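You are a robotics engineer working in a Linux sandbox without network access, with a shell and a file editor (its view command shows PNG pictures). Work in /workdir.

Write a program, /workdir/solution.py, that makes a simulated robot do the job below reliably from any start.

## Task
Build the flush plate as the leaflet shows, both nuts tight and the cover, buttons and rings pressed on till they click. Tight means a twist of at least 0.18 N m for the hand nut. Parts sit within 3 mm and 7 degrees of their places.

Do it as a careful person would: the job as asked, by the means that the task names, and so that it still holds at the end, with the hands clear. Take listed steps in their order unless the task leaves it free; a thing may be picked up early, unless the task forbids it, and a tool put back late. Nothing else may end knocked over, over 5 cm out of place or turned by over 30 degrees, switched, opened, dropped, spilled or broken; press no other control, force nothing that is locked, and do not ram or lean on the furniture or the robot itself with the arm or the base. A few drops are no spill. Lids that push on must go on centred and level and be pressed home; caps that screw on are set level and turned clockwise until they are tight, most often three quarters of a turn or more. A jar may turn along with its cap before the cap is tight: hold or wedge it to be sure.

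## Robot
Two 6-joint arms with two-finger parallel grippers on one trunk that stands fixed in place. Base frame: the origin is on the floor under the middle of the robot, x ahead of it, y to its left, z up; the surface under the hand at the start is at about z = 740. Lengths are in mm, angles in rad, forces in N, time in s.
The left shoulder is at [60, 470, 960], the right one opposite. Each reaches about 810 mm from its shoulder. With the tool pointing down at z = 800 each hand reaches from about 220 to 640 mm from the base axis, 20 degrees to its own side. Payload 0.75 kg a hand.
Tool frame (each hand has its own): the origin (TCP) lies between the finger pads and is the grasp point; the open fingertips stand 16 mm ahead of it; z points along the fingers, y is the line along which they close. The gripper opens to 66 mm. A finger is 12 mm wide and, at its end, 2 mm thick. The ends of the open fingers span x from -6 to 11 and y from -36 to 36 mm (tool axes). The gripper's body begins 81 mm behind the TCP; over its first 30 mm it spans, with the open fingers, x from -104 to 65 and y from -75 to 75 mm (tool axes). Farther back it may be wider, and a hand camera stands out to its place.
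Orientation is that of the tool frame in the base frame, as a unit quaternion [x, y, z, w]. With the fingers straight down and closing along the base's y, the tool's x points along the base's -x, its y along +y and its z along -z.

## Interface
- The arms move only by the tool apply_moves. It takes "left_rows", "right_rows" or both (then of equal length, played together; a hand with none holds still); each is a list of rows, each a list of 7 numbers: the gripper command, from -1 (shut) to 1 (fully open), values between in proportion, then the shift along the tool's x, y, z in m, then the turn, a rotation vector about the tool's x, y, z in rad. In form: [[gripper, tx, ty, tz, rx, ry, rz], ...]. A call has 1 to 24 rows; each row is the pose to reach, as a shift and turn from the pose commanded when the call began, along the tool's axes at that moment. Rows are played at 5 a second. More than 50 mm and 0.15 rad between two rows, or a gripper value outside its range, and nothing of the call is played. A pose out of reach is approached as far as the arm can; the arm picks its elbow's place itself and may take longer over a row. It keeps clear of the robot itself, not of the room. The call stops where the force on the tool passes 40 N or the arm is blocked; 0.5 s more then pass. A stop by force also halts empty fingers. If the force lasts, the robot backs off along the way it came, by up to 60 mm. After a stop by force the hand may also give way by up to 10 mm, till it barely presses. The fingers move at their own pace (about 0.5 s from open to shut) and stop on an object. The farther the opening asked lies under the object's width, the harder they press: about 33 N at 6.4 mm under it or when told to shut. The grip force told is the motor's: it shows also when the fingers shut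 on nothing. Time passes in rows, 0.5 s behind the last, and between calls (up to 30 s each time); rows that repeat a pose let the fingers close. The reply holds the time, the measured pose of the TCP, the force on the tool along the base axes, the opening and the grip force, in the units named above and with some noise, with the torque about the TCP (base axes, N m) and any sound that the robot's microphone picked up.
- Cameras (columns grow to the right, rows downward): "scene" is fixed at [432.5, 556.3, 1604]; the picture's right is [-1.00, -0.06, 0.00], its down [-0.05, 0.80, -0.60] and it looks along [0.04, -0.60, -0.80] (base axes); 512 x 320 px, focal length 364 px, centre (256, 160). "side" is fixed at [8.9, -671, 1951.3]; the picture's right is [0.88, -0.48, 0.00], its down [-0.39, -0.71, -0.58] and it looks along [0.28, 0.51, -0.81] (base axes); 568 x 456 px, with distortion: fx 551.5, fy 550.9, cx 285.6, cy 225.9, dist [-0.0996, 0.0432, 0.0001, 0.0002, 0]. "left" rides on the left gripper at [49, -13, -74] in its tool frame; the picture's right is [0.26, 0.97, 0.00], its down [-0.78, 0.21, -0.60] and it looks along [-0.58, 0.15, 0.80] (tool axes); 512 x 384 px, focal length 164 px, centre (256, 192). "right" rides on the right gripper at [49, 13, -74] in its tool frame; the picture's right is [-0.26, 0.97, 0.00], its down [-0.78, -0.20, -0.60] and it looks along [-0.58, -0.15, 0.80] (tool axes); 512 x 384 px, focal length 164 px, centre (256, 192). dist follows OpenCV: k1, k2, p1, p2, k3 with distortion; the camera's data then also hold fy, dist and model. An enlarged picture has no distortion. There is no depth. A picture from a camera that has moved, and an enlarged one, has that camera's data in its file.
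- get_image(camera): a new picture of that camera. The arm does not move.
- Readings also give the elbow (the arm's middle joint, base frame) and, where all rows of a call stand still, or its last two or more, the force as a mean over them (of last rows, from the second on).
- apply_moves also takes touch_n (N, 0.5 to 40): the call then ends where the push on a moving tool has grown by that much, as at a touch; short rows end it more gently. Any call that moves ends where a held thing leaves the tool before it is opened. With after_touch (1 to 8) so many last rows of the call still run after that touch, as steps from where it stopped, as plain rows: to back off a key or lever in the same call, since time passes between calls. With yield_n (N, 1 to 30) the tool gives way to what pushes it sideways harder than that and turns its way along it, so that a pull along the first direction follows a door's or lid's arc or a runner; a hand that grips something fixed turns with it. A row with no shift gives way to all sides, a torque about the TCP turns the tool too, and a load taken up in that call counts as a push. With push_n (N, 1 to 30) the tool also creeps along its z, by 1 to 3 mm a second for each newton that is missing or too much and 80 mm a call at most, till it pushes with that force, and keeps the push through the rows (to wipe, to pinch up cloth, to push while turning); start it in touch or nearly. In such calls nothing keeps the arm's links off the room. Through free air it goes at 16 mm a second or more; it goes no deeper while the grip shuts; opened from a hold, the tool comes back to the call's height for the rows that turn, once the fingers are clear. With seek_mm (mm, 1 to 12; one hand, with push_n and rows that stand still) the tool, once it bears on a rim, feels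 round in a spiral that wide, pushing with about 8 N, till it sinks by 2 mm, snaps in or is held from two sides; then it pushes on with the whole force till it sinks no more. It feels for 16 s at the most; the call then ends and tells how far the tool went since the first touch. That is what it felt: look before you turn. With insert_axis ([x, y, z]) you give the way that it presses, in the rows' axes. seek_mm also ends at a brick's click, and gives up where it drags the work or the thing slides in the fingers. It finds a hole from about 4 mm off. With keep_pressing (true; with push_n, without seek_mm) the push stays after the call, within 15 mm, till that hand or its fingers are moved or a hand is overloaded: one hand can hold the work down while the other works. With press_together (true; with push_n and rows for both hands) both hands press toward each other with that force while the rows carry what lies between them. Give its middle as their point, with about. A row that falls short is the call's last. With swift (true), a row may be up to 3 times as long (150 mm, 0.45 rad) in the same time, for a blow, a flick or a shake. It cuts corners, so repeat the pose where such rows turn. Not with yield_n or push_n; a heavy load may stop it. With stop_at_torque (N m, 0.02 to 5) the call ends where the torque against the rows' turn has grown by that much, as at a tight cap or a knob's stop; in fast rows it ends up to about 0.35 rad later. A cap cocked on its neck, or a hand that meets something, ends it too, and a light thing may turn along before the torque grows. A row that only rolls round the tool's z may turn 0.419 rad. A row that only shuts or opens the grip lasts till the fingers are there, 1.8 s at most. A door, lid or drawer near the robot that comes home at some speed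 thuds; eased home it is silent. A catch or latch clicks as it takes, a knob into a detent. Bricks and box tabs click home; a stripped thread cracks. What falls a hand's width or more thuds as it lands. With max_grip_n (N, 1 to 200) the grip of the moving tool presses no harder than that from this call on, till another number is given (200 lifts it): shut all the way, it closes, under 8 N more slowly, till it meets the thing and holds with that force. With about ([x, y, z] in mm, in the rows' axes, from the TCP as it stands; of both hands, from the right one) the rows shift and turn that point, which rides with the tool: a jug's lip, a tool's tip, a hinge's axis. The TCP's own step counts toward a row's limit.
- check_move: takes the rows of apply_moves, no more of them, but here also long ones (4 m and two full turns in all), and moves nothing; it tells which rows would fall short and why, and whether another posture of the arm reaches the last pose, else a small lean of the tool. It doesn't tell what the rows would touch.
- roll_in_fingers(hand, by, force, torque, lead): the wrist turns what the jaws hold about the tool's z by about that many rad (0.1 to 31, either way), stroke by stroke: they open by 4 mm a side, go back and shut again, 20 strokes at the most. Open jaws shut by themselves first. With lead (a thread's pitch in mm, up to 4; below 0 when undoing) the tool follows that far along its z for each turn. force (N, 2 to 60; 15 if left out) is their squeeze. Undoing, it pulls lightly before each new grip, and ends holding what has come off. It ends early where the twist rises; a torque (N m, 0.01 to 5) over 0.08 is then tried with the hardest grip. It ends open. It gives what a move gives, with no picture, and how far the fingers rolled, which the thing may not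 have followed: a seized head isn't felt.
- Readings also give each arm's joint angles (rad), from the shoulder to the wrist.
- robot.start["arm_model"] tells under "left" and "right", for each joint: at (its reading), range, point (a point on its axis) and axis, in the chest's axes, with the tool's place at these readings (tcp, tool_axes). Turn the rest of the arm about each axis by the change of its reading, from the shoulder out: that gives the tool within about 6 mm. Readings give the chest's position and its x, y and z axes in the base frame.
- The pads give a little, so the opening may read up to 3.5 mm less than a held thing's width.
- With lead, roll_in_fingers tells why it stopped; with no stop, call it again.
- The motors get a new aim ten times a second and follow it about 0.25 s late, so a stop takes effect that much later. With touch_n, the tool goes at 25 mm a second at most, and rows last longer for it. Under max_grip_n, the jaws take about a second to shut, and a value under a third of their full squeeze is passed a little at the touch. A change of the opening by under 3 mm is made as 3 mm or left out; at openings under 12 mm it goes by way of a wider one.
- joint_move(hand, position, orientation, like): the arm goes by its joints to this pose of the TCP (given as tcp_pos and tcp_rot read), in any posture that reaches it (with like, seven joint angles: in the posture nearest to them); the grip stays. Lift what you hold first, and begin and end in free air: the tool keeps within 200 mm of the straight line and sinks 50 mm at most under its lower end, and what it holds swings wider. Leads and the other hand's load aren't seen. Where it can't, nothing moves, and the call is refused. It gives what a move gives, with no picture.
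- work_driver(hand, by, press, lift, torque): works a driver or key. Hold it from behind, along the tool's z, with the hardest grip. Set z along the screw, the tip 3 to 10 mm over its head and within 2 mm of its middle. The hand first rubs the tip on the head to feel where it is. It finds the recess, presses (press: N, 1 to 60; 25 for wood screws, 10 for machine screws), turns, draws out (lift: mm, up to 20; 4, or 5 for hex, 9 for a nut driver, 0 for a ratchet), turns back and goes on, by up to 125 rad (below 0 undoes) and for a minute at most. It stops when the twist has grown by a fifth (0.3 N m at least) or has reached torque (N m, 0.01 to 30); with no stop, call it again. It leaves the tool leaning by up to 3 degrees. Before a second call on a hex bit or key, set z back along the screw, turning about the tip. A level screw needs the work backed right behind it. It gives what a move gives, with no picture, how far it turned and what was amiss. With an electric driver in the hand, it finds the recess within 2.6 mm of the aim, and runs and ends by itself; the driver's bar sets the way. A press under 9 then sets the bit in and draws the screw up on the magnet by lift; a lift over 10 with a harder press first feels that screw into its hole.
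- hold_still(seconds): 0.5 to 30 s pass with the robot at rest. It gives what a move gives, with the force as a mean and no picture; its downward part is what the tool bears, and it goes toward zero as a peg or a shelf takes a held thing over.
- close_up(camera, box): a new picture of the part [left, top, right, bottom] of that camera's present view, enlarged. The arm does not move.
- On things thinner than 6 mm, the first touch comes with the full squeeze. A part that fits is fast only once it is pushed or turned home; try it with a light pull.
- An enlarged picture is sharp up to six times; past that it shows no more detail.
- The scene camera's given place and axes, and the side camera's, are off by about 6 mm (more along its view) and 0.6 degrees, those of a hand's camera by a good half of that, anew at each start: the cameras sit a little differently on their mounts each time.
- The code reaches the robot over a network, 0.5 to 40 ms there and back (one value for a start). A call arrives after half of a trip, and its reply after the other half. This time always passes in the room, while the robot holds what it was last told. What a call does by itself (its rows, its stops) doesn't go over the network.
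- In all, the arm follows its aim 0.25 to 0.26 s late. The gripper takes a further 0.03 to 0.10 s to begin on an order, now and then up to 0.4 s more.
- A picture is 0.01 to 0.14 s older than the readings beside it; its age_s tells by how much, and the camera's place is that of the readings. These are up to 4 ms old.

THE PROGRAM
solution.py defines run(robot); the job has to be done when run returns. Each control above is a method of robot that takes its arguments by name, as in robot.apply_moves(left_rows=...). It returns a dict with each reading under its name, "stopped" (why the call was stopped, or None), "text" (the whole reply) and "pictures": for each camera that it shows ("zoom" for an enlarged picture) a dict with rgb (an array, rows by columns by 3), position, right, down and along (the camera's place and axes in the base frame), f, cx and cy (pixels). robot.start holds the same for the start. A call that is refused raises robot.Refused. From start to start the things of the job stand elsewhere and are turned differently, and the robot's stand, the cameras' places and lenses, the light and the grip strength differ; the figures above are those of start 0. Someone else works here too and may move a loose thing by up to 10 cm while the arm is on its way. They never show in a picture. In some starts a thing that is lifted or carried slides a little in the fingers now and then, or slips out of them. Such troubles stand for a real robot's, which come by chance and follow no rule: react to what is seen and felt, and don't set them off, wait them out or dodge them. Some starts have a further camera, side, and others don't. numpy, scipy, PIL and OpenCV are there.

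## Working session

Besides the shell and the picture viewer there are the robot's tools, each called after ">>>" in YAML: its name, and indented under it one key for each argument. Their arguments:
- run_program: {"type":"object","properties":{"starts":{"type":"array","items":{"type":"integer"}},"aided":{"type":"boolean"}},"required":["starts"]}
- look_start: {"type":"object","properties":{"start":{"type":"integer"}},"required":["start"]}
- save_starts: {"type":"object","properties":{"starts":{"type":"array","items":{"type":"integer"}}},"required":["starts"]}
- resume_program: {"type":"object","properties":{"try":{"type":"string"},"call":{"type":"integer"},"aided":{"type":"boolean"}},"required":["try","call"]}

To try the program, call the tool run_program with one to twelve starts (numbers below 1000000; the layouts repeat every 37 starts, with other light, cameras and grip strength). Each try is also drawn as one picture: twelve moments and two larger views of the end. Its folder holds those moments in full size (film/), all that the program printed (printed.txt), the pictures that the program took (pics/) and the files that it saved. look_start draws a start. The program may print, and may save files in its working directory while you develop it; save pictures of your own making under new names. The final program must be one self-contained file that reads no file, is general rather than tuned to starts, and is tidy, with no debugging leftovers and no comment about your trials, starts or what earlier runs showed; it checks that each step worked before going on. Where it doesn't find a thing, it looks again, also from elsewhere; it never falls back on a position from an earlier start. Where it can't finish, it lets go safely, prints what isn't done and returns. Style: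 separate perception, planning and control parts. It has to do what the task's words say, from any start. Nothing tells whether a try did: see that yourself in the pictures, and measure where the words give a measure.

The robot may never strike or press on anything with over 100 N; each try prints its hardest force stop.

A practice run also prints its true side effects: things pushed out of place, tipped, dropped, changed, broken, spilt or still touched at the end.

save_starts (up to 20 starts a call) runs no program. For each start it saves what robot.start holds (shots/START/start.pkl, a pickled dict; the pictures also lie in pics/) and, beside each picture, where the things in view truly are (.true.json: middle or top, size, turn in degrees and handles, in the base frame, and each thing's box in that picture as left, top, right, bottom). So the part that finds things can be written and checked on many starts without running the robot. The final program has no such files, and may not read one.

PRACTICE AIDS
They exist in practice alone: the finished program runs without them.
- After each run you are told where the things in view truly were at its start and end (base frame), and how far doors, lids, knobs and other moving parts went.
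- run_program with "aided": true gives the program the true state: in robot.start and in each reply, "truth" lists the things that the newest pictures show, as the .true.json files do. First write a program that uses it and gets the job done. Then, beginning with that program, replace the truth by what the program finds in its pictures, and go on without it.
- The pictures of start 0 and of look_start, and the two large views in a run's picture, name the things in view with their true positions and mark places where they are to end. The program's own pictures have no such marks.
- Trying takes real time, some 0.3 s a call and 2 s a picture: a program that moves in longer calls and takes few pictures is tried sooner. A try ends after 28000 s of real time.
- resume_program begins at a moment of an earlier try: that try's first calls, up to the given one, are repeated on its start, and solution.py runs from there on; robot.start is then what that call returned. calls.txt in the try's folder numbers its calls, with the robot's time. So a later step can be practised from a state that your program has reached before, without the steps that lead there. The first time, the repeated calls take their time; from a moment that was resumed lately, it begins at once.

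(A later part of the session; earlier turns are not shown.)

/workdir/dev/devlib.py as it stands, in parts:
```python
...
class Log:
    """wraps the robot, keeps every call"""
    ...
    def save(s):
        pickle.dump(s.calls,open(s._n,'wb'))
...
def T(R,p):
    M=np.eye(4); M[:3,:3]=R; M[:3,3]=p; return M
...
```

View /workdir/start0/pics/000_side.png

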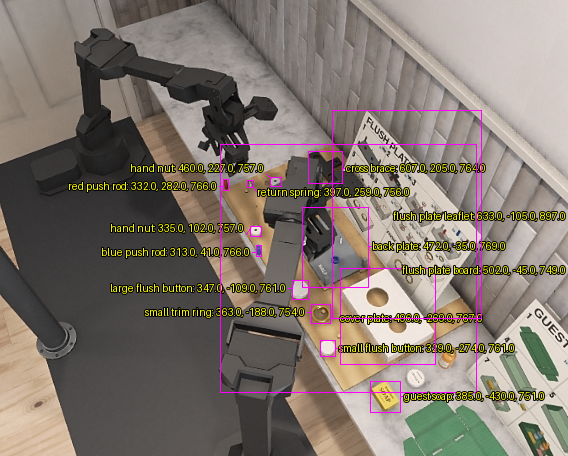

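```bash
cd /workdir; python3 - <<'E'
import json,pickle,numpy as np
d=json.load(open('shots/0/pics/000_side.true.json'))
for t in d['things']: print(t)
s=pickle.load(open('shots/0/start.pkl','rb'))
print(s.keys())
print(s['arm_model'])
print(s['text'])
E
```

```text
{'name': 'cross brace', 'centre': [607.0, 205.0, 764.0], 'size': [128.0, 108.0, 10.0], 'yaw': -90.0, 'tilt': 0, 'foot_top_z': [759.0, 769.0], 'box': [308, 151, 342, 183]}
{'name': 'red push rod', 'centre': [332.0, 282.0, 766.0], 'size': [12.0, 12.0, 34.0], 'yaw': 106.0, 'tilt': 0, 'foot_top_z': [749.0, 783.0], 'box': [223, 179, 228, 190]}
{'name': 'return spring', 'centre': [508.0, 207.0, 756.0], 'size': [18.0, 18.0, 14.0], 'yaw': 100.0, 'tilt': 0, 'foot_top_z': [749.0, 763.0]}
{'name': 'blue push rod', 'centre': [313.0, 41.0, 766.0], 'size': [12.0, 12.0, 34.0], 'yaw': 135.0, 'tilt': 0, 'foot_top_z': [749.0, 783.0], 'box': [256, 245, 261, 256]}
{'name': 'return spring', 'centre': [397.0, 259.0, 756.0], 'size': [18.0, 18.0, 14.0], 'yaw': -23.0, 'tilt': 0, 'foot_top_z': [749.0, 763.0], 'box': [247, 180, 253, 187]}
{'name': 'hand nut', 'centre': [460.0, 227.0, 757.0], 'size': [27.0, 27.0, 17.0], 'yaw': 3.0, 'tilt': 0, 'foot_top_z': [749.0, 766.0], 'box': [270, 177, 281, 186]}
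{'name': 'large flush button', 'centre': [347.0, -109.0, 761.0], 'size': [46.0, 46.0, 24.0], 'yaw': 161.0, 'tilt': 0, 'foot_top_z': [749.0, 773.0], 'box': [292, 280, 308, 299]}
{'name': 'hand nut', 'centre': [335.0, 102.0, 757.0], 'size': [27.0, 27.0, 17.0], 'yaw': -98.0, 'tilt': 0, 'foot_top_z': [749.0, 766.0], 'box': [250, 226, 261, 236]}
{'name': 'small flush button', 'centre': [329.0, -274.0, 761.0], 'size': [34.0, 34.0, 24.0], 'yaw': 102.0, 'tilt': 0, 'foot_top_z': [749.0, 773.0], 'box': [320, 340, 335, 356]}
{'name': 'cover plate', 'centre': [496.0, -269.0, 767.0], 'size': [196.0, 130.0, 37.0], 'yaw': -90.0, 'tilt': 0, 'foot_top_z': [749.0, 786.0], 'box': [340, 268, 435, 364]}
{'name': 'large trim ring', 'centre': [517.0, 130.0, 754.0], 'size': [58.0, 58.0, 11.0], 'yaw': -90.0, 'tilt': 0, 'foot_top_z': [749.0, 760.0]}
{'name': 'small trim ring', 'centre': [363.0, -188.0, 754.0], 'size': [46.0, 46.0, 11.0], 'yaw': 165.0, 'tilt': 0, 'foot_top_z': [749.0, 760.0], 'box': [311, 304, 330, 323]}
{'name': 'back plate', 'centre': [472.0, -35.0, 769.0], 'size': [188.0, 122.0, 41.0], 'yaw': -90.0, 'tilt': 0, 'foot_top_z': [749.0, 790.0], 'box': [302, 207, 368, 287]}
{'name': 'flush plate leaflet', 'centre': [633.0, -105.0, 897.0], 'size': [420.0, 115.0, 296.0], 'yaw': -90.0, 'tilt': 0, 'foot_top_z': [749.0, 1045.0], 'box': [332, 110, 481, 318]}
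{'name': 'flush plate board', 'centre': [502.0, -45.0, 749.0], 'size': [660.0, 380.0, 19.0], 'yaw': -90.0, 'tilt': 0, 'foot_top_z': [740.0, 759.0], 'box': [220, 144, 476, 392]}
{'name': 'guest soap', 'centre': [385.0, -430.0, 751.0], 'size': [54.0, 38.0, 22.0], 'yaw': -90.0, 'tilt': 0, 'foot_top_z': [740.0, 762.0], 'box': [370, 381, 400, 412]}
dict_keys(['stopped', 'text', 'clock', 'left_tcp_pos', 'left_tcp_rot', 'left_force', 'left_ft_torque', 'left_finger_gap', 'left_grip_force', 'left_joint angles', 'left_elbow', 'right_tcp_pos', 'right_tcp_rot', 'right_force', 'right_ft_torque', 'right_finger_gap', 'right_grip_force', 'right_joint angles', 'right_elbow', 'chest position', 'chest axes', 'pictures', 'arm_model'])
{'left': {'at': [1.05662, 0.28868, 0.0, 1.14232, 0.00297, 1.72753, 1.05139], 'range': [[-3.05433, 3.05433], [-1.81514, 1.22173], [0.0, 0.0], [0.03491, 3.10669], [-3.05433, 3.05433], [-1.8326, 2.19911], [-3.05433, 3.05433]], 'point': [[60.0, 470.0, -48.0], [60.0, 470.0, 0.0], [60.0, 470.0, 0.0], [130.1, 345.9, 270.6], [227.5, 173.5, 298.5], [276.2, 87.3, 312.4], [275.1, 88.7, 207.7]], 'axis': [[0.0, 0.0, -1.0], [0.8707, 0.4919, 0.0], [0.0, 0.0, 0.0], [0.8707, 0.4919, 0.0], [-0.4871, 0.8622, -0.1392], [0.8709, 0.4915, -0.003], [0.0109, -0.0133, 0.9999]], 'slides': [False, False, False, False, False, False, False], 'tcp': [274.1, 89.9, 112.7], 'tool_axes': [[-0.9999, 0.0047, 0.0102], [0.0048, 0.9999, 0.0133], [-0.0101, 0.0133, -0.9999]]}, 'right': {'at': [0.87301, 0.09407, 0.0, 1.36014, -0.00035, 1.70135, 0.86935], 'range': [[-3.05433, 3.05433], [-1.81514, 1.22173], [0.0, 0.0], [0.03491, 3.10669], [-3.05433, 3.05433], [-1.8326, 2.19911], [-3.05433, 3.05433]], 'point': [[60.0, -470.0, -48.1], [60.0, -470.0, 0.0], [60.0, -470.0, 0.0], [116.2, -403.0, 293.1], [243.8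, -250.8, 316.3], [307.6, -174.7, 328.0], [306.7, -175.8, 223.2]], 'axis': [[0.0, 0.0, 1.0], [-0.7663, 0.6425, 0.0], [0.0, 0.0, 0.0], [-0.7663, 0.6425, 0.0], [0.6382, 0.7611, 0.1163], [-0.7662, 0.6426, -0.0004], [-0.0087, -0.011, -0.9999]], 'slides': [False, False, False, False, False, False, False], 'tcp': [306.0, -176.9, 128.2], 'tool_axes': [[-1.0, -0.0029, 0.0079], [-0.0029, 0.9999, -0.011], [-0.0079, -0.011, -0.9999]]}}
clock: 0.0
left_tcp_pos: [274.3, 89.9, 1072.7]
left_tcp_rot: [0.002, 1.0, 0.007, -0.005]
left_force: [-0.3, -0.6, 0.1]
left_ft_torque: [0.01, 0.01, 0.01]
left_finger_gap: 66.0
left_grip_force: 0.1
left_joint angles: [1.056, 0.288, 0.0, 1.143, 0.003, 1.728, 1.051]
left_elbow: [130.0, 345.9, 1231.1]
right_tcp_pos: [305.9, -176.9, 1088.3]
right_tcp_rot: [-0.001, 1.0, -0.005, -0.004]
right_force: [1.2, 0.1, 0.8]
right_ft_torque: [-0.01, 0.06, 0.0]
right_finger_gap: 66.0
right_grip_force: 0.1
right_joint angles: [0.873, 0.094, 0.0, 1.36, 0.0, 1.702, 0.869]
right_elbow: [115.7, -403.0, 1253.0]
chest position: [0.0, 0.1, 959.9]
chest axes: [[1.0, -0.0004, 0.0], [0.0004, 1.0, 0.0], [0.0, 0.0, 1.0]]
```

```bash
mkdir -p /workdir/src; cd /workdir; cat > src/a_math.py <<'E'
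"""Builds the flush plate with two arms, guided by the hand cameras.

The file has five parts: geometry, models of the things and of the robot, perception, planning
and control. Lengths are in mm, angles in rad. Poses are 4 x 4 matrices. The "work frame" has its
origin under the middle of the back plate, on top of the board, with x toward the wall and z up.
"""
import cv2
import numpy as np
from scipy.ndimage import gaussian_filter1d, maximum_filter
from scipy.spatial import ConvexHull
from scipy.spatial.transform import Rotation

# ======================================================================================
# Geometry
# ======================================================================================

X, Y, Z = np.eye(3)
norm = np.linalg.norm


def unit(v):
    v = np.asarray(v, float)
    return v / np.maximum(norm(v, axis=-1, keepdims=True), 1e-12)


def wrap(angle):
    return (angle + np.pi) % (2 * np.pi) - np.pi


def turn(vector):
    """Rotation matrix of a rotation vector."""
    return cv2.Rodrigues(np.asarray(vector, float))[0]


def turn_of(rotation):
    return Rotation.from_matrix(rotation).as_rotvec()


def turn_between(a, b):
    """The shortest rotation vector that takes direction a to direction b."""
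    axis = np.cross(a, b)
    if norm(axis) < 1e-9:
        axis = np.cross(a, X if abs(a[0]) < 0.9 else Y) * 1e-9
    return unit(axis) * np.arctan2(norm(axis), np.dot(a, b))


def frame(position=(0, 0, 0), rotation=np.eye(3)):
    pose = np.eye(4)
    pose[:3, :3], pose[:3, 3] = rotation, position
    return pose


def level(x, y, z=0.0, yaw=0.0):
    return frame((x, y, z), turn(Z * yaw))


def yaw_of(pose):
    return np.arctan2(pose[1, 0] - pose[0, 1], pose[0, 0] + pose[1, 1])


def tilt_of(pose):
    return np.arccos(np.clip(pose[2, 2], -1, 1))


def inv(pose):
    return frame(-pose[:3, :3].T @ pose[:3, 3], pose[:3, :3].T)


def put(pose, points):
    return np.asarray(points, float) @ pose[:3, :3].T + pose[:3, 3]


def shifted(pose, shift):
    return frame(pose[:3, 3] + shift, pose[:3, :3])


def raised(pose, height):
    return shifted(pose, Z * height)


def nudged(pose, step, centre=None):
    """The pose shifted by step[:3] and turned by step[3:] about a centre (else its origin)."""
    centre = pose[:3, 3] if centre is None else centre
    rotation = turn(step[3:])
    return frame(rotation @ (pose[:3, 3] - centre) + centre + step[:3], rotation @ pose[:3, :3])


def step_between(a, b):
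    """The step for which nudged(a, step) is b."""
    return np.r_[b[:3, 3] - a[:3, 3], turn_of(b[:3, :3] @ a[:3, :3].T)]


def skew(v):
    return np.array([[0, -v[2], v[1]], [v[2], 0, -v[0]], [-v[1], v[0], 0]])


def spread(shift, angle):
    """Covariance of a step with these standard deviations."""
    return np.diag(np.r_[np.ones(3) * shift, np.ones(3) * angle] ** 2)
E
cat > src/c_kin.py <<'E'


class Linkage:
    """Closed-form kinematics of one arm, in the base frame.

    The joints are: waist, shoulder, elbow, forearm roll, wrist pitch and hand roll. All are zero
    with the arm stretched out level along x; the pitches count downward."""

    TOOL = np.array([[0.0, 0, 1], [0, 1, 0], [-1, 0, 0]])

    def __init__(self, model, chest):
        points = np.array(model['point']) + chest
        self.shoulder = points[1]
        self.upper = norm(points[3] - points[1])
        self.fore = norm(points[5] - points[3])
        self.hand = norm(np.array(model['tcp']) + chest - points[5])

    def chain(self, q):
        """The tool's pose, and a point on and the direction of each joint's axis."""
        rotation, point, points, axes = np.eye(3), self.shoulder, [], []
        for angle, axis, length in zip(q, (Z, Y, Y, X, Y, X), (0, self.upper, self.fore, 0, self.hand, 0)):
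            points.append(point)
            axes.append(rotation @ axis)
            rotation = rotation @ turn(axis * angle)
            point = point + rotation[:, 0] * length
        return frame(point, rotation @ self.TOOL), np.array(points), np.array(axes)

    def forward(self, q):
        return self.chain(q)[0]

    def jacobian(self, q, point=None):
        """Step of the tool, about a point that rides with it, per turn of each joint."""
        pose, points, axes = self.chain(q)
        point = pose[:3, 3] if point is None else point
        return np.vstack([np.cross(axes, point - points).T, axes.T])

    def stretch(self, pose):
        """Distance from the shoulder to the wrist."""
        return norm(pose[..., :3, 3] - pose[..., :3, 2] * self.hand - self.shoulder, axis=-1)

    def inverse(self, pose):
        x, y, z = pose[:3, 3] - pose[:3, 2] * self.hand - self.shoulder
        cosine = (x * x + y * y + z * z - self.upper ** 2 - self.fore ** 2) / (2 * self.upper * self.fore)
        waist, elbow = np.arctan2(y, x), np.arccos(np.clip(cosine, -1, 0.999))
        shoulder = -np.arctan2(z, np.hypot(x, y)) - np.arctan2(self.fore * np.sin(elbow),
                                                               self.upper + self.fore * np.cos(elbow))
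        r = (turn(Z * waist) @ turn(Y * (shoulder + elbow))).T @ pose[:3, :3] @ self.TOOL.T
        return np.array([waist, shoulder, elbow, np.arctan2(r[1, 0], -r[2, 0]),
                         np.arccos(np.clip(r[0, 0], -1, 1)), np.arctan2(r[0, 1], r[0, 2])])
E
cat > dev/t1.py <<'E'
import pickle,sys
exec(open('/workdir/src/a_math.py').read()+open('/workdir/src/c_kin.py').read())
np.set_printoptions(precision=4,suppress=True,linewidth=200)
L=pickle.load(open('/workdir/runs/007_start0/log.pkl','rb'))
s=L[0][2]
for h in ('left','right'):
    K=Linkage(s['arm_model'][h],np.array([0,0,960.]))
    print(K.shoulder,K.upper,K.fore,K.hand)
    D=[]
    for c in L[::8]:
        r=c[2]
        if h+'_tcp_pos' not in r: continue
        P=frame(r[h+'_tcp_pos'],Rotation.from_quat(r[h+'_tcp_rot']).as_matrix())
        q=K.inverse(P); qr=np.array(r[h+'_joint angles'])[[0,1,3,4,5,6]]
        assert abs(K.forward(q)-P).max()<1e-6
        D.append(np.r_[q,qr])
    D=np.array(D)
    for j in range(6):
        for sg in (1,-1):
            d=D[:,j]-sg*D[:,6+j]; print(j,sg,round(d.mean(),4),round(d.std(),4),end=' | ')
        print()
print(L[5][2]['text']); print(L[5][2]['left_tcp_rot'], L[5][2]['pictures'].keys())
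E
python3 dev/t1.py
```

```text
[ 60. 470. 960.] 305.8417564689295 299.94401144213566 199.72796499238663
0 1 -2.1143 0.0011 | 0 -1 0.0005 0.0008 | 
1 1 -1.3751 0.0006 | 1 -1 -0.7951 0.0006 | 
2 1 -0.1961 0.0006 | 2 -1 2.0841 0.001 | 
3 1 -0.0049 0.0003 | 3 -1 0.0011 0.0003 | 
4 1 -0.001 0.0005 | 4 -1 3.4587 0.0011 | 
5 1 -2.1022 0.0003 | 5 -1 -0.0002 0.0003 | 
[  60. -470.  960.] 305.8677001580911 299.9547632560617 199.818517660401
0 1 -0.0002 0.0006 | 0 -1 1.6285 0.0184 | 
1 1 -1.3751 0.0008 | 1 -1 0.023 0.1766 | 
2 1 -0.195 0.0013 | 2 -1 2.3739 0.0272 | 
3 1 0.0 0.0015 | 3 -1 0.0033 0.0207 | 
4 1 -0.0013 0.0014 | 4 -1 1.4644 0.2805 | 
5 1 0.0007 0.0017 | 5 -1 0.0322 0.2473 | 
1.60 times; it has an f, cx and cy of its ownTraceback (most recent call last):
  File "/workdir/dev/t1.py", line 22, in <module>
    print(L[5][2]['text']); print(L[5][2]['left_tcp_rot'], L[5][2]['pictures'].keys())
                                  ~~~~~~~^^^^^^^^^^^^^^^^
KeyError: 'left_tcp_rot'
```

```bash
cd /workdir; python3 - <<'E'
import pickle
L=pickle.load(open('/workdir/runs/008_start5/log.pkl','rb'))
r=L[3][2]
for k,v in r.items(): print(k, v if k!='pictures' else list(v))
L=pickle.load(open('/workdir/runs/006_start2/log.pkl','rb'))
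for c in L[1:8]:
    print(c[0], {k:v for k,v in c[1].items() if 'rows' not in k}, [(n,p['rgb'].shape,{k:v for k,v in p.items() if k!='rgb'}) for n,p in c[2]['pictures'].items()])
for c in L[1:]:
    if c[2].get('stopped'): print(c[2]['stopped'], c[2]['text'])
E
ls runs/008_start5; head -5 runs/008_start5/calls.txt; cat shots/0/pics/000_side.json
```

```text
stopped None
text clock: 4.2
left_tcp_pos: [471.1, 67.2, 879.7]
left_tcp_rot: [0.369, 0.903, -0.081, 0.203]
left_force: [-4.9, 4.3, 1.4]
left_ft_torque: [0.23, 0.12, -0.04]
left_finger_gap: 65.9
left_grip_force: 0.1
left_joint angles: [0.777, 0.581, 0.0, 1.393, -0.005, 0.728, 0.003]
left_elbow: [213.0, 320.1, 1178.0]
right_tcp_pos: [339.5, -95.7, 1041.1]
right_tcp_rot: [-0.003, 1.0, -0.004, -0.004]
right_force: [2.2, 3.5, 1.4]
right_ft_torque: [-0.12, 0.21, 0.05]
right_finger_gap: 65.9
right_grip_force: 0.1
right_joint angles: [0.929, 0.396, 0.0, 1.084, 0.0, 1.674, 0.923]
right_elbow: [162.1, -332.9, 1214.1]
left joints allow a turn about the tool's z of: [2.967, -2.967]
chest position: [-0.1, 0.0, 960.1]
chest axes: [[1.0, 0.0, 0.0], [0.0, 1.0, 0.0], [0.0, 0.0, 1.0]]
clock 4.2
left_tcp_pos [471.1, 67.2, 879.7]
left_tcp_rot [0.369, 0.903, -0.081, 0.203]
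left_force [-4.9, 4.3, 1.4]
left_ft_torque [0.23, 0.12, -0.04]
left_finger_gap 65.9
left_grip_force 0.1
left_joint angles [0.777, 0.581, 0.0, 1.393, -0.005, 0.728, 0.003]
left_elbow [213.0, 320.1, 1178.0]
right_tcp_pos [339.5, -95.7, 1041.1]
right_tcp_rot [-0.003, 1.0, -0.004, -0.004]
right_force [2.2, 3.5, 1.4]
right_ft_torque [-0.12, 0.21, 0.05]
right_finger_gap 65.9
right_grip_force 0.1
right_joint angles [0.929, 0.396, 0.0, 1.084, 0.0, 1.674, 0.923]
right_elbow [162.1, -332.9, 1214.1]
left joints allow a turn about the tool's z of [2.967, -2.967]
chest position [-0.1, 0.0, 960.1]
chest axes [[1.0, 0.0, 0.0], [0.0, 1.0, 0.0], [0.0, 0.0, 1.0]]
truth [{'name': 'cross brace', 'centre': [607.0, 305.0, 764.0], 'size': [128.0, 108.0, 10.0], 'yaw': -90.0, 'tilt': 0, 'foot_top_z': [759.0, 769.0]}, {'name': 'red push rod', 'centre': [387.0, 266.0, 766.0], 'size': [12.0, 12.0, 34.0], 'yaw': 129.0, 'tilt': 0, 'foot_top_z': [749.0, 783.0]}, {'name': 'return spring', 'centre': [479.0, 349.0, 756.0], 'size': [18.0, 18.0, 14.0], 'yaw': -148.0, 'tilt': 0, 'foot_top_z': [749.0, 763.0]}, {'name': 'blue push rod', 'centre': [319.0, 224.0, 766.0], 'size': [12.0, 12.0, 34.0], 'yaw': 79.0, 'tilt': 0, 'foot_top_z': [749.0, 783.0]}, {'name': 'return spring', 'centre': [370.0, 152.0, 756.0], 'size': [18.0, 18.0, 14.0], 'yaw': 63.0, 'tilt': 0, 'foot_top_z': [749.0, 763.0]}, {'name': 'hand nut', 'centre': [357.0, 105.0, 757.0], 'size': [27.0, 27.0, 17.0], 'yaw': -11.0, 'tilt': 0, 'foot_top_z': [749.0, 766.0]}, {'name': 'large flush button', 'centre': [331.0, -25.0, 761.0], 'size': [46.0, 46.0, 24.0], 'yaw': 92.0, 'tilt': 0, 'foot_top_z': [749.0, 773.0]}, {'name': 'hand nut', 'centre': [483.0, 295.0, 757.0], 'size': [27.0, 27.0, 17.0], 'yaw': -178.0, 'tilt': 0, 'foot_top_z': [749.0, 766.0]}, {'name':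 'small flush button', 'centre': [327.0, -318.0, 752.0], 'size': [34.0, 34.0, 24.0], 'yaw': -68.0, 'tilt': 0, 'foot_top_z': [740.0, 764.0]}, {'name': 'cover plate', 'centre': [496.0, -169.0, 767.0], 'size': [196.0, 130.0, 37.0], 'yaw': -90.0, 'tilt': 0, 'foot_top_z': [749.0, 786.0]}, {'name': 'large trim ring', 'centre': [343.0, 372.0, 754.0], 'size': [58.0, 58.0, 11.0], 'yaw': -59.0, 'tilt': 0, 'foot_top_z': [749.0, 760.0]}, {'name': 'small trim ring', 'centre': [326.0, -217.0, 754.0], 'size': [46.0, 46.0, 11.0], 'yaw': -103.0, 'tilt': 0, 'foot_top_z': [749.0, 760.0]}, {'name': 'back plate', 'centre': [472.0, 65.0, 769.0], 'size': [188.0, 122.0, 41.0], 'yaw': -90.0, 'tilt': 0, 'foot_top_z': [749.0, 790.0]}, {'name': 'flush plate board', 'centre': [502.0, 55.0, 749.0], 'size': [660.0, 380.0, 19.0], 'yaw': -90.0, 'tilt': 0, 'foot_top_z': [740.0, 759.0]}, {'name': 'flush plate leaflet', 'centre': [634.0, -5.0, 897.0], 'size': [420.0, 115.0, 296.0], 'yaw': -90.0, 'tilt': 0, 'foot_top_z': [749.0, 1045.0]}, {'name': 'guest soap', 'centre': [385.0, -330.0, 751.0], 'size': [54.0, 38.0, 22.0], 'yaw': -90.0, 'tilt': 0, 'foot_top_z': [740.0, 762.0]}]
pictures []
apply_moves {} []
get_image {'camera': 'left'} [('left', (384, 512, 3), {'position': array([322.2, 221.4, 988.5]), 'right': array([-0.2266,  0.9673, -0.1144]), 'down': array([0.4016, 0.1998, 0.8937]), 'along': array([ 0.8873,  0.1565, -0.4338]), 'f': 164.3, 'cx': 256.0, 'cy': 192.0, 'age_s': 0.048})]
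close_up {'camera': 'left', 'box': [170, 110, 340, 238]} [('zoom', (384, 512, 3), {'position': array([322.2, 221.4, 988.5]), 'right': array([-0.2266,  0.9673, -0.1144]), 'down': array([0.4016, 0.1998, 0.8937]), 'along': array([ 0.8873,  0.1565, -0.4338]), 'f': 492.9, 'cx': 259.0, 'cy': 246.0, 'age_s': 0.021})]
apply_moves {} []
get_image {'camera': 'left'} [('left', (384, 512, 3), {'position': array([322. , 221.2, 988.4]), 'right': array([-0.2292,  0.9665, -0.1157]), 'down': array([0.4001, 0.2018, 0.894 ]), 'along': array([ 0.8873,  0.1586, -0.4329]), 'f': 164.3, 'cx': 256.0, 'cy': 192.0, 'age_s': 0.038})]
close_up {'camera': 'left', 'box': [170, 110, 340, 238]} [('zoom', (384, 512, 3), {'position': array([322. , 221.2, 988.4]), 'right': array([-0.2292,  0.9665, -0.1157]), 'down': array([0.4001, 0.2018, 0.894 ]), 'along': array([ 0.8874,  0.1586, -0.4329]), 'f': 492.9, 'cx': 259.0, 'cy': 246.0, 'age_s': 0.021})]
apply_moves {} []
stopped in row 3 (left hand): the force on the tool passed its limit at 52 N (the readings are from after the stop); the commanded pose is now the measured one clock: 14.3
left_tcp_pos: [551.0, 297.6, 881.6]
left_tcp_rot: [0.129, 0.988, -0.019, 0.079]
left_force: [-8.7, 1.9, 1.6]
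left_ft_torque: [-0.25, -1.68, 0.25]
left_finger_gap: 65.9
left_grip_force: 0.1
left_joint angles: [0.335, 0.548, 0.0, 1.384, 0.005, 1.047, 0.073]
left_elbow: [256.0, 402.0, 1185.0]
right_tcp_pos: [339.9, -91.4, 1032.2]
right_tcp_rot: [-0.002, 1.0, -0.008, -0.006]
right_force: [0.0, 0.4, -0.6]
right_ft_torque: [0.09, 0.03, 0.01]
right_finger_gap: 65.9
right_grip_force: 0.1
right_joint angles: [0.934, 0.415, 0.0, 1.084, 0.0, 1.663, 0.929]
right_elbow: [163.9, -329.0, 1209.9]
left joints allow a turn about the tool's z of: [2.967, -2.967]
chest position: [-0.3, 0.1, 960.0]
chest axes: [[1.0, -0.0001, 0.0003], [0.0001, 1.0, 0.0], [-0.0003, 0.0, 1.0]]
stops so far: 1, the hardest at 52 N
stopped in row 3 (left hand): the force on the tool passed its limit at 52 N (the readings are from after the stop); the commanded pose is now the measured one
calls.txt
film
film.png
log.pkl
pics
printed.txt
solution.py
1 2.8 s apply_moves
2 3.5 s apply_moves
3 4.2 s apply_moves
4 5.0 s apply_moves
5 5.7 s apply_moves
{"position": [8.9, -671.0, 1951.3], "right": [0.8769, -0.4807, 0.0], "down": [-0.3908, -0.7128, -0.5824], "along": [0.28, 0.5107, -0.8129], "f": 551.5, "cx": 285.6, "cy": 225.9, "fy": 550.9, "dist": [-0.0996, 0.0432, 0.0001, 0.0002, 0], "model": "radial", "age_s": 0.019}
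```

```bash
cd /workdir; cat > src/c_kin.py <<'E'


class Linkage:
    """Closed-form kinematics of one arm, in the base frame.

    The joints are: waist, shoulder, elbow, forearm roll, wrist pitch and hand roll. All are zero
    with the arm stretched out level along x; the pitches count downward."""

    TOOL = np.array([[0.0, 0, 1], [0, 1, 0], [-1, 0, 0]])

    def __init__(self, model, chest):
        self.used = [k for k, (low, high) in enumerate(model['range']) if high > low]
        points, tcp = np.array(model['point']) + chest, np.array(model['tcp']) + chest
        self.shoulder = points[1]
        self.upper = norm(points[3] - points[1])
        self.fore = norm(points[5] - points[3])
        self.hand = norm(tcp - points[5])
        q = self.inverse(frame(tcp, np.transpose(model['tool_axes'])))
        self.sign = np.sign((self.chain(q)[2] * np.array(model['axis'])[self.used]).sum(1))
        self.zero = q - self.sign * np.array(model['at'])[self.used]
        self.low, self.high = np.sort(self.sign * np.array(model['range'])[self.used].T + self.zero, axis=0)

    def chain(self, q):
        """The tool's pose, and a point on and the direction of each joint's axis."""
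        rotation, point, points, axes = np.eye(3), self.shoulder, [], []
        for angle, axis, length in zip(q, (Z, Y, Y, X, Y, X), (0, self.upper, self.fore, 0, self.hand, 0)):
            points.append(point)
            axes.append(rotation @ axis)
            rotation = rotation @ turn(axis * angle)
            point = point + rotation[:, 0] * length
        return frame(point, rotation @ self.TOOL), np.array(points), np.array(axes)

    def forward(self, q):
        return self.chain(q)[0]

    def jacobian(self, q, point=None):
        """Step of the tool, about a point that rides with it, per turn of each joint."""
        pose, points, axes = self.chain(q)
        point = pose[:3, 3] if point is None else point
        return np.vstack([np.cross(axes, point - points).T, axes.T])

    def stretch(self, pose):
        """Distance from the shoulder to the wrist."""
        return norm(pose[..., :3, 3] - pose[..., :3, 2] * self.hand - self.shoulder, axis=-1)

    def inverse(self, pose):
        x, y, z = pose[:3, 3] - pose[:3, 2] * self.hand - self.shoulder
        cosine = (x * x + y * y + z * z - self.upper ** 2 - self.fore ** 2) / (2 * self.upper * self.fore)
        waist, elbow = np.arctan2(y, x), np.arccos(np.clip(cosine, -1, 0.999))
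        shoulder = -np.arctan2(z, np.hypot(x, y)) - np.arctan2(self.fore * np.sin(elbow),
                                                               self.upper + self.fore * np.cos(elbow))
        r = (turn(Z * waist) @ turn(Y * (shoulder + elbow))).T @ pose[:3, :3] @ self.TOOL.T
        return np.array([waist, shoulder, elbow, np.arctan2(r[1, 0], -r[2, 0]),
                         np.arccos(np.clip(r[0, 0], -1, 1)), np.arctan2(r[0, 1], r[0, 2])])

    def fuse(self, pose, angles):
        """Joint angles that agree best with a reading of the tool's pose and of the joints."""
        q = self.sign * np.array(angles)[self.used] + self.zero
        weight = np.r_[[1 / 0.06] * 3, [1 / 0.0006] * 3]
        rows = np.vstack([self.jacobian(q) * weight[:, None], np.eye(6) / 0.0008])
        misfit = np.r_[step_between(self.forward(q), pose) * weight, np.zeros(6)]
        return q + np.linalg.lstsq(rows, misfit, rcond=None)[0]


def pointing(heading, tilt):
    """Tool orientation: the fingers close level and lean toward the heading by the tilt."""
    return turn(Z * heading) @ turn(-Y * tilt) @ np.diag([-1.0, 1, -1])
E
cat > dev/servo0.py <<'E'
class Servo:
    def __init__(self, robot, side):
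        self.robot, self.side = robot, side
        self.link = Linkage(robot.start['arm_model'][side], np.round(np.array(robot.start['chest position']) / 5) * 5)
        self.read(robot.start)
        self.aim = self.told
        self.command = self.q.copy()
        self.play = np.array([[0, -12, 0, 0, 0, 0], [2.5, 16, 4.5, 5, 5, 5]]).T / 1000   # centre, half width
        self.play_cov = np.array([np.diag([.006, .003]) ** 2] * 6)
        self.grip = 1.0
    def read(self, reply):
        s = self.side
        self.told = frame(reply[s + '_tcp_pos'], Rotation.from_quat(reply[s + '_tcp_rot']).as_matrix())
        self.q = self.link.fuse(self.told, reply[s + '_joint angles'])
        self.force = np.array(reply[s + '_force']); self.torque = np.array(reply[s + '_ft_torque']); self.reply = reply
    def send(self, commands, **options):
        poses, last = [], self.aim
        for q in commands:
            pose = self.link.forward(q); step = step_between(last, pose)
            n = int(max(norm(step[:3]) / 48, norm(step[3:]) / .145)) + 1
            poses += [nudged(last, step * (k + 1) / n) for k in range(n)]; last = pose
        for k in range(0, len(poses), 24):
            steps = [inv(self.aim) @ p for p in poses[k:k + 24]]
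            rows = [[float(v) for v in (self.grip, *s[:3, 3] / 1000, *turn_of(s[:3, :3]))] for s in steps]
            reply = self.robot.apply_moves(**{self.side + '_rows': rows}, **options)
            self.read(reply); self.aim = poses[k:k + 24][-1]; self.command = commands[-1]
            if reply['stopped']:
                self.aim = self.told; self.command = self.q.copy(); print(reply['stopped'])
                return False
        return True
    def follow(self, goals, learn=True, hold=0):
        at, command, way, commands = self.q.copy(), self.command, np.zeros(6), []
        start = self.q.copy()
        for q in goals:
            moves = np.abs(q - at) > np.array([.4, .5, .8, 1.2, 1.2, 2]) / 1000
            way = np.where(moves, np.sign(q - at), way)
            command = np.where(moves, q + self.play[:, 0] + way * self.play[:, 1], command)
            at = np.where(moves, q, at); commands.append(command)
        ok = self.send(commands + commands[-1:] * hold)
        if ok and learn:
            travel = norm(self.q - start)
            for j in np.nonzero(way)[0]:
                self.play_cov[j] += np.diag([.0005 ** 2 + (.01 * travel) ** 2, .0002 ** 2 + (.003 * travel) ** 2])
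                h = np.array([1, way[j]]); P = self.play_cov[j]
                gain = P @ h / (h @ P @ h + .0012 ** 2)
                self.play[j] += gain * (command[j] - self.q[j] - h @ self.play[j])
                self.play_cov[j] = P - np.outer(gain, h @ P)
        return ok
    @property
    def pose(self): return self.link.forward(self.q)
    def line(self, goal, pace=30, **kw):
        a = self.pose; step = step_between(a, goal)
        n = int(max(norm(step[:3]), norm(step[3:]) * 300) / pace) + 1
        return self.follow([self.link.inverse(nudged(a, step * (k + 1) / n)) for k in range(n)], **kw)
E
cat > solution.py <<'E'
import sys; sys.path.insert(0,'/workdir/dev')
from devlib import Log
exec(''.join(open('/workdir/'+f).read() for f in ('src/a_math.py','src/c_kin.py','dev/servo0.py')))
np.set_printoptions(precision=1,suppress=True,linewidth=200)
def run(robot):
    R=Log(robot); A=Servo(R,'left'); print(A.link.low*1000,A.link.high*1000)
    bp=[t for t in robot.start['truth'] if t['name']=='back plate'][0]['centre']
    az=np.arctan2(bp[1]-470,bp[0]-60); rng=np.random.default_rng(0); Az=turn(Z*az)
    for st in (560,592):
        tilt=np.arcsin((np.hypot(bp[1]-470,bp[0]-60)-st)/200)
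        P0=frame([bp[0],bp[1],850],pointing(az,tilt)); A.line(raised(P0,30)); A.line(P0,pace=5)
        print('stretch',A.link.stretch(P0),'tilt',tilt)
        for hold in (0,3):
          for k in range(6):
            P=shifted(P0,rng.normal(size=3)*2); out=[]
            for it in range(6):
                A.line(P,hold=hold); e=step_between(P,A.pose); out.append('%5.1f %5.1f %5.1f (%2d)'%(*(Az.T@e[:3]),norm(e[3:])*1000))
            print(' | '.join(out))
          print(A.play.T*1000)
    R.save()
E
```

```text
(no output)
```

>>> run_program:
  starts: [6,10]
  aided: true

```text
start 6: the program ran to its end; ended at 159 s after 148 calls; force stops 0; side effects: none; picture: runs/010_start6/film.png
truly, at the start (base frame, mm): cross brace middle [607.0, 255.0, 764.0], turned -90.0 degrees; red push rod middle [313.0, 49.0, 766.0], turned 58.0 degrees; return spring middle [385.0, 78.0, 756.0], turned -31.0 degrees; blue push rod middle [352.0, 35.0, 766.0], turned -9.0 degrees; return spring middle [366.0, 282.0, 756.0], turned -24.0 degrees; hand nut middle [517.0, 270.0, 757.0], turned -91.0 degrees; large flush button middle [344.0, -87.0, 761.0], turned -8.0 degrees; hand nut middle [476.0, 256.0, 757.0], turned 4.0 degrees; small flush button middle [320.0, -193.0, 761.0], turned -84.0 degrees; cover plate middle [496.0, -219.0, 767.0], turned -90.0 degrees; large trim ring middle [332.0, 143.0, 754.0], turned 99.0 degrees; small trim ring middle [326.0, -306.0, 754.0], turned 118.0 degrees; back plate middle [472.0, 15.0, 769.0], turned -90.0 degrees; flush plate board middle [502.0, 5.0, 749.0], turned -90.0 degrees; flush plate leaflet middle [634.0, -55.0, 897.0], turned -90.0 degrees; guest soap middle [385.0, -380.0, 751.0],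 turned -90.0 degrees
truly, at the end (base frame, mm): cross brace middle [607.0, 255.0, 764.0], turned -90.0 degrees; red push rod middle [313.0, 49.0, 766.0], turned 58.0 degrees; return spring middle [385.0, 78.0, 756.0], turned -31.0 degrees; blue push rod middle [352.0, 35.0, 766.0], turned -9.0 degrees; return spring middle [366.0, 282.0, 756.0], turned -24.0 degrees; hand nut middle [517.0, 270.0, 757.0], turned -91.0 degrees; large flush button middle [344.0, -87.0, 761.0], turned -8.0 degrees; hand nut middle [476.0, 256.0, 757.0], turned 4.0 degrees; small flush button middle [320.0, -193.0, 761.0], turned -84.0 degrees; cover plate middle [496.0, -219.0, 767.0], turned -90.0 degrees; large trim ring middle [332.0, 143.0, 754.0], turned 99.0 degrees; small trim ring middle [326.0, -306.0, 754.0], turned 118.0 degrees; back plate middle [472.0, 15.0, 769.0], turned -90.0 degrees; flush plate board middle [502.0, 5.0, 749.0], turned -90.0 degrees; flush plate leaflet middle [634.0, -55.0, 897.0], turned -90.0 degrees; guest soap middle [385.0, -380.0, 751.0], turned -90.0 degrees
1.6   0.3 ( 2) |   0.2   0.7   0.6 ( 2) |  -0.0  -0.2  -0.4 ( 4) |   0.3   0.2  -0.2 ( 2) |   0.3   0.2   0.0 ( 5) |  -0.6  -0.6   0.2 ( 4)
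 -0.1  -0.3   1.3 ( 5) |  -0.0  -0.1   1.8 ( 4) |   0.1   0.1  -1.8 ( 4) |  -0.9   0.2  -1.9 ( 4) |   0.2   1.0   0.5 ( 5) |  -0.0   0.3  -1.5 ( 2)
  0.4   0.5   1.8 ( 1) |  -0.3   0.7  -2.0 ( 1) |  -0.4   0.1  -0.1 ( 3) |   0.3  -0.5  -0.1 ( 2) |   0.4  -0.6   1.1 ( 3) |  -0.1   0.9   0.2 ( 1)
[[ -1.2 -10.   -1.3   2.2   0.3   0.1]
 [  1.7  15.5   3.1   1.7  -0.3   2.8]]
stretch 598.6131571688102 tilt 0.10929304751054748
  0.4   0.5   0.7 ( 3) |   0.8  -0.0   4.1 ( 1) |   1.2  -0.4   3.1 ( 2) |   1.2  -0.4   2.3 ( 8) |   1.8  -0.5   2.8 ( 2) |   0.6   0.1   2.1 ( 8)
 -1.1  -0.7  -2.7 ( 3) |   0.5  -0.4  -0.2 ( 5) |  -0.1   0.5  -4.0 ( 6) |   0.7   0.5   5.6 (13) |   0.8   0.6   0.3 ( 3) |  -0.4  -0.3  -0.5 ( 3)
  0.1  -0.9   1.5 ( 6) |   0.0  -0.2  -0.6 ( 4) |   0.3   0.1  -1.0 ( 6) |  -0.3   0.0   1.6 ( 5) |  -0.2   0.6   0.3 ( 2) |  -0.2   0.4  -1.1 ( 7)
  0.2  -1.0  -0.4 ( 1) |  -0.2  -0.8  -0.4 ( 4) |  -1.4   0.4  -1.6 ( 4) |  -0.9   0.5  -1.3 ( 7) |  -0.1  -0.1  -0.9 ( 5) |   0.2   0.4  -0.9 ( 4)
  0.6   1.9  -0.6 ( 5) |   3.3  -0.7  10.7 (15) |   3.6  -0.7   6.1 (16) |   0.0   0.1  -1.7 ( 5) |   2.6   0.0   0.9 ( 6) |  -0.3   0.5  -0.0 ( 3)
 -1.4  -0.3   0.7 ( 4) |  -0.2   0.9   1.9 ( 4) |  -0.0   0.2   0.5 ( 3) |   0.9  -0.2  -0.3 ( 3) |  -1.1  -0.3  -2.2 ( 4) |   1.1   0.2  -0.0 ( 7)
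[[ -0.  -21.2  22.2   0.4 -13.5   1.8]
 [  2.2  15.8   3.6   0.6   0.7   3.5]]
 -0.1   0.1  -0.9 ( 2) |  -0.0   0.1  -0.4 ( 2) |  -0.2   0.3  -0.1 ( 2) |  -0.1   0.3   0.9 ( 2) |  -0.0   0.1   1.3 ( 1) |  -0.7   0.3  -1.3 ( 2)
 -0.4  -0.5  -1.8 ( 4) |  -0.3  -0.5   0.4 ( 3) |   0.3   0.4   1.2 ( 7) |   0.5   0.6   0.5 ( 2) |  -0.8  -0.2  -1.8 ( 6) |   0.9  -0.6   2.3 ( 3)
  0.1  -0.8  -0.2 ( 1) |   0.6   0.2   1.6 ( 0) |  -0.1   0.0   1.5 ( 3) |  -0.1   0.1   2.0 ( 3) |   0.5   0.1  -0.4 ( 6) |  -0.9   0.2   0.2 ( 3)
 -0.3   1.3  -1.0 ( 2) |   0.2  -0.5   1.3 ( 7) |  -0.2  -0.3  -2.1 ( 5) |   0.8   0.4  -1.5 ( 4) |   0.8  -0.4   1.0 ( 2) |  -0.0  -0.1  -0.7 ( 1)
  0.8  -0.4  -1.2 ( 5) |   1.4   0.3  -0.8 ( 3) |   0.9   0.3  -0.2 ( 3) |  -0.6  -0.2   4.5 ( 2) |  -1.7  -0.0  -3.4 ( 8) |  -0.4   0.6  -0.8 ( 4)
 -1.3  -1.5   1.3 ( 0) |  -0.3   0.5  -0.1 ( 4) |   0.0   0.7  -0.8 ( 3) |   0.6   0.3  -0.4 ( 3) |   1.4  -0.2   5.2 ( 5) |  -1.0  -0.3  -0.1 ( 6)
[[  1.  -21.   26.5   2.4 -13.5   4. ]
 [  2.   16.7   7.5   2.1   0.3   3.9]]

start 10: the program ran to its end; ended at 160 s after 148 calls; force stops 0; side effects: none; picture: runs/010_start10/film.png
truly, at the start (base frame, mm): cross brace middle [607.0, 255.0, 764.0], turned -90.0 degrees; red push rod middle [384.0, 130.0, 766.0], turned 140.0 degrees; return spring middle [444.0, 142.0, 756.0], turned -75.0 degrees; blue push rod middle [356.0, 211.0, 766.0], turned -173.0 degrees; return spring middle [521.0, 315.0, 756.0], turned -78.0 degrees; hand nut middle [337.0, 166.0, 757.0], turned 95.0 degrees; large flush button middle [344.0, -113.0, 761.0], turned -22.0 degrees; hand nut middle [322.0, 91.0, 757.0], turned -36.0 degrees; small flush button middle [337.0, -187.0, 761.0], turned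 -50.0 degrees; cover plate middle [496.0, -219.0, 767.0], turned -90.0 degrees; large trim ring middle [517.0, 180.0, 754.0], turned -90.0 degrees; small trim ring middle [348.0, -11.0, 754.0], turned -115.0 degrees; back plate middle [472.0, 15.0, 769.0], turned -90.0 degrees; flush plate leaflet middle [634.0, -55.0, 897.0], turned -90.0 degrees; flush plate board middle [502.0, 5.0, 749.0], turned -90.0 degrees; guest soap middle [385.0, -380.0, 751.0], turned -90.0 degrees
truly, at the end (base frame, mm): cross brace middle [607.0, 255.0, 764.0], turned -90.0 degrees; red push rod middle [384.0, 130.0, 766.0], turned 140.0 degrees; return spring middle [444.0, 142.0, 756.0], turned -75.0 degrees; blue push rod middle [356.0, 211.0, 766.0], turned -173.0 degrees; return spring middle [521.0, 315.0, 756.0], turned -78.0 degrees; hand nut middle [337.0, 166.0, 757.0], turned 95.0 degrees; large flush button middle [344.0, -113.0, 761.0], turned -22.0 degrees; hand nut middle [322.0, 91.0, 757.0], turned -36.0 degrees; small flush button middle [337.0, -187.0, 761.0], turned -50.0 degrees; cover plate middle [496.0, -219.0, 767.0], turned -90.0 degrees; large trim ring middle [517.0, 180.0, 754.0], turned -90.0 degrees; small trim ring middle [348.0, -11.0, 754.0], turned -115.0 degrees; back plate middle [472.0, 15.0, 769.0], turned -90.0 degrees; flush plate board middle [502.0, 5.0, 749.0], turned -90.0 degrees; flush plate leaflet middle [634.0, -55.0, 897.0], turned -90.0 degrees; guest soap middle [385.0, -380.0, 751.0], turned -90.0 degrees
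1.5   1.1 ( 5) |   0.7   0.4   1.5 ( 3) |   0.3   0.5   1.1 ( 3) |   0.2   0.5   1.2 ( 3) |   0.1   0.3   0.7 ( 2) |  -0.0   0.3   0.8 ( 2)
 -0.3  -0.1  -0.7 ( 4) |  -1.1  -0.2  -2.8 ( 5) |  -0.5   0.1   0.4 ( 2) |   0.3   0.5  -0.1 ( 2) |  -0.8   0.1  -0.2 ( 5) |  -0.8  -0.4  -2.6 ( 3)
  1.2  -0.0   0.3 ( 5) |  -1.1   0.8  -0.6 ( 6) |   0.6   0.3  -0.7 ( 4) |   1.7   0.1   5.6 ( 5) |  -0.3  -0.8  -2.1 ( 6) |  -1.4   1.0  -2.4 ( 7)
[[ -0.1 -18.1  15.1   4.9 -10.7  -0.8]
 [  3.6  16.2   6.2   3.1   2.1   5. ]]
stretch 598.6169757839745 tilt 0.10929304751054748
 -1.4   0.7   2.5 ( 3) |  -1.2  -0.1   1.2 ( 4) |  -0.7  -0.5  -1.6 ( 4) |  -1.6  -0.2  -3.6 ( 5) |  -1.5  -0.5  -6.6 ( 4) |   0.3  -0.9   2.5 ( 2)
  0.0  -0.6   2.0 ( 2) |   0.6  -0.3   2.2 ( 4) |  -0.2   0.4  -3.6 ( 4) |   1.8   0.2   9.0 (11) |   3.4  -0.7  11.3 (21) |   1.5  -0.8  -1.4 (10)
  0.3  -0.6  -4.8 ( 4) |   2.0   0.2   5.7 (12) |  -0.9   0.6  -0.0 ( 6) |  -0.8   0.4  -3.6 ( 8) |  -1.5   0.5  -1.7 (10) |  -0.5   0.1  -0.2 ( 6)
  0.7  -0.7   0.3 ( 6) |   1.0  -1.1   0.5 ( 7) |   0.7   0.3   2.0 ( 3) |   0.3   0.5   1.7 ( 1) |   0.6   0.2   4.4 ( 3) |   1.1  -0.7   0.2 ( 8)
 -0.1   0.2   1.1 ( 3) |  -0.1   1.0  -0.7 ( 3) |   0.6  -0.4   1.5 ( 8) |  -1.2  -1.1  -5.6 ( 9) |   1.3  -0.0   5.9 ( 8) |  -2.0   1.4  -8.6 (10)
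  0.3  -2.6  -1.5 (10) |   0.7   0.9   1.1 ( 6) |  -1.4   0.0  -3.3 ( 6) |  -2.3   0.0  -5.4 (10) |  -0.5   1.1  -0.1 ( 6) |  -0.0   0.2  -1.9 ( 1)
[[  0.4 -33.   31.6   4.2 -19.4   1.3]
 [  3.3  17.1   9.5   0.9   4.    3.6]]
 -3.2  -0.4   2.3 ( 8) |   3.7  -0.3   4.9 (18) |  -0.4  -0.5  -0.6 ( 5) |   1.1   0.9   0.1 ( 2) |   0.2   1.0   0.9 ( 3) |   0.6   0.9  -0.3 ( 4)
  0.6  -0.2   2.7 ( 2) |  -0.8  -0.2  -2.3 ( 2) |   0.0  -0.3  -0.6 ( 3) |  -0.1  -0.1  -1.7 ( 2) |  -0.4   0.6   2.6 ( 8) |   1.3  -0.6   0.4 ( 6)
 -1.3   0.8  -1.6 ( 6) |  -0.9   0.9   2.2 ( 2) |   0.7   0.4  -2.1 ( 2) |   0.7   0.4   2.0 ( 3) |  -0.3   0.1   5.3 ( 2) |  -0.9  -0.7  -1.8 ( 6)
 -1.5  -1.0  -1.9 ( 2) |  -0.5   1.4   1.0 ( 1) |   0.6  -0.4   0.5 ( 5) |   0.4  -1.0  -2.0 ( 3) |   1.5  -0.3   5.7 ( 9) |   0.8  -0.2  -0.4 ( 4)
  3.5   0.7  10.2 (17) |  -0.8   0.4  -6.2 ( 8) |  -1.5   0.1  -4.8 (10) |  -0.4   0.4  -2.1 ( 2) |  -0.4   0.1  -1.6 ( 2) |   0.1  -1.2   2.3 ( 1)
 -0.0  -1.1  -0.4 ( 3) |  -0.7   1.2  -0.6 ( 5) |  -0.7  -0.3   0.3 ( 2) |  -0.1  -0.7  -1.3 ( 0) |  -0.3  -0.2  -1.3 ( 2) |  -0.2  -0.1  -1.2 ( 1)
[[  0.  -26.9  26.2   7.1 -16.5  -2.2]
 [  3.6  13.6   2.8   2.3   0.5   3.4]]
```

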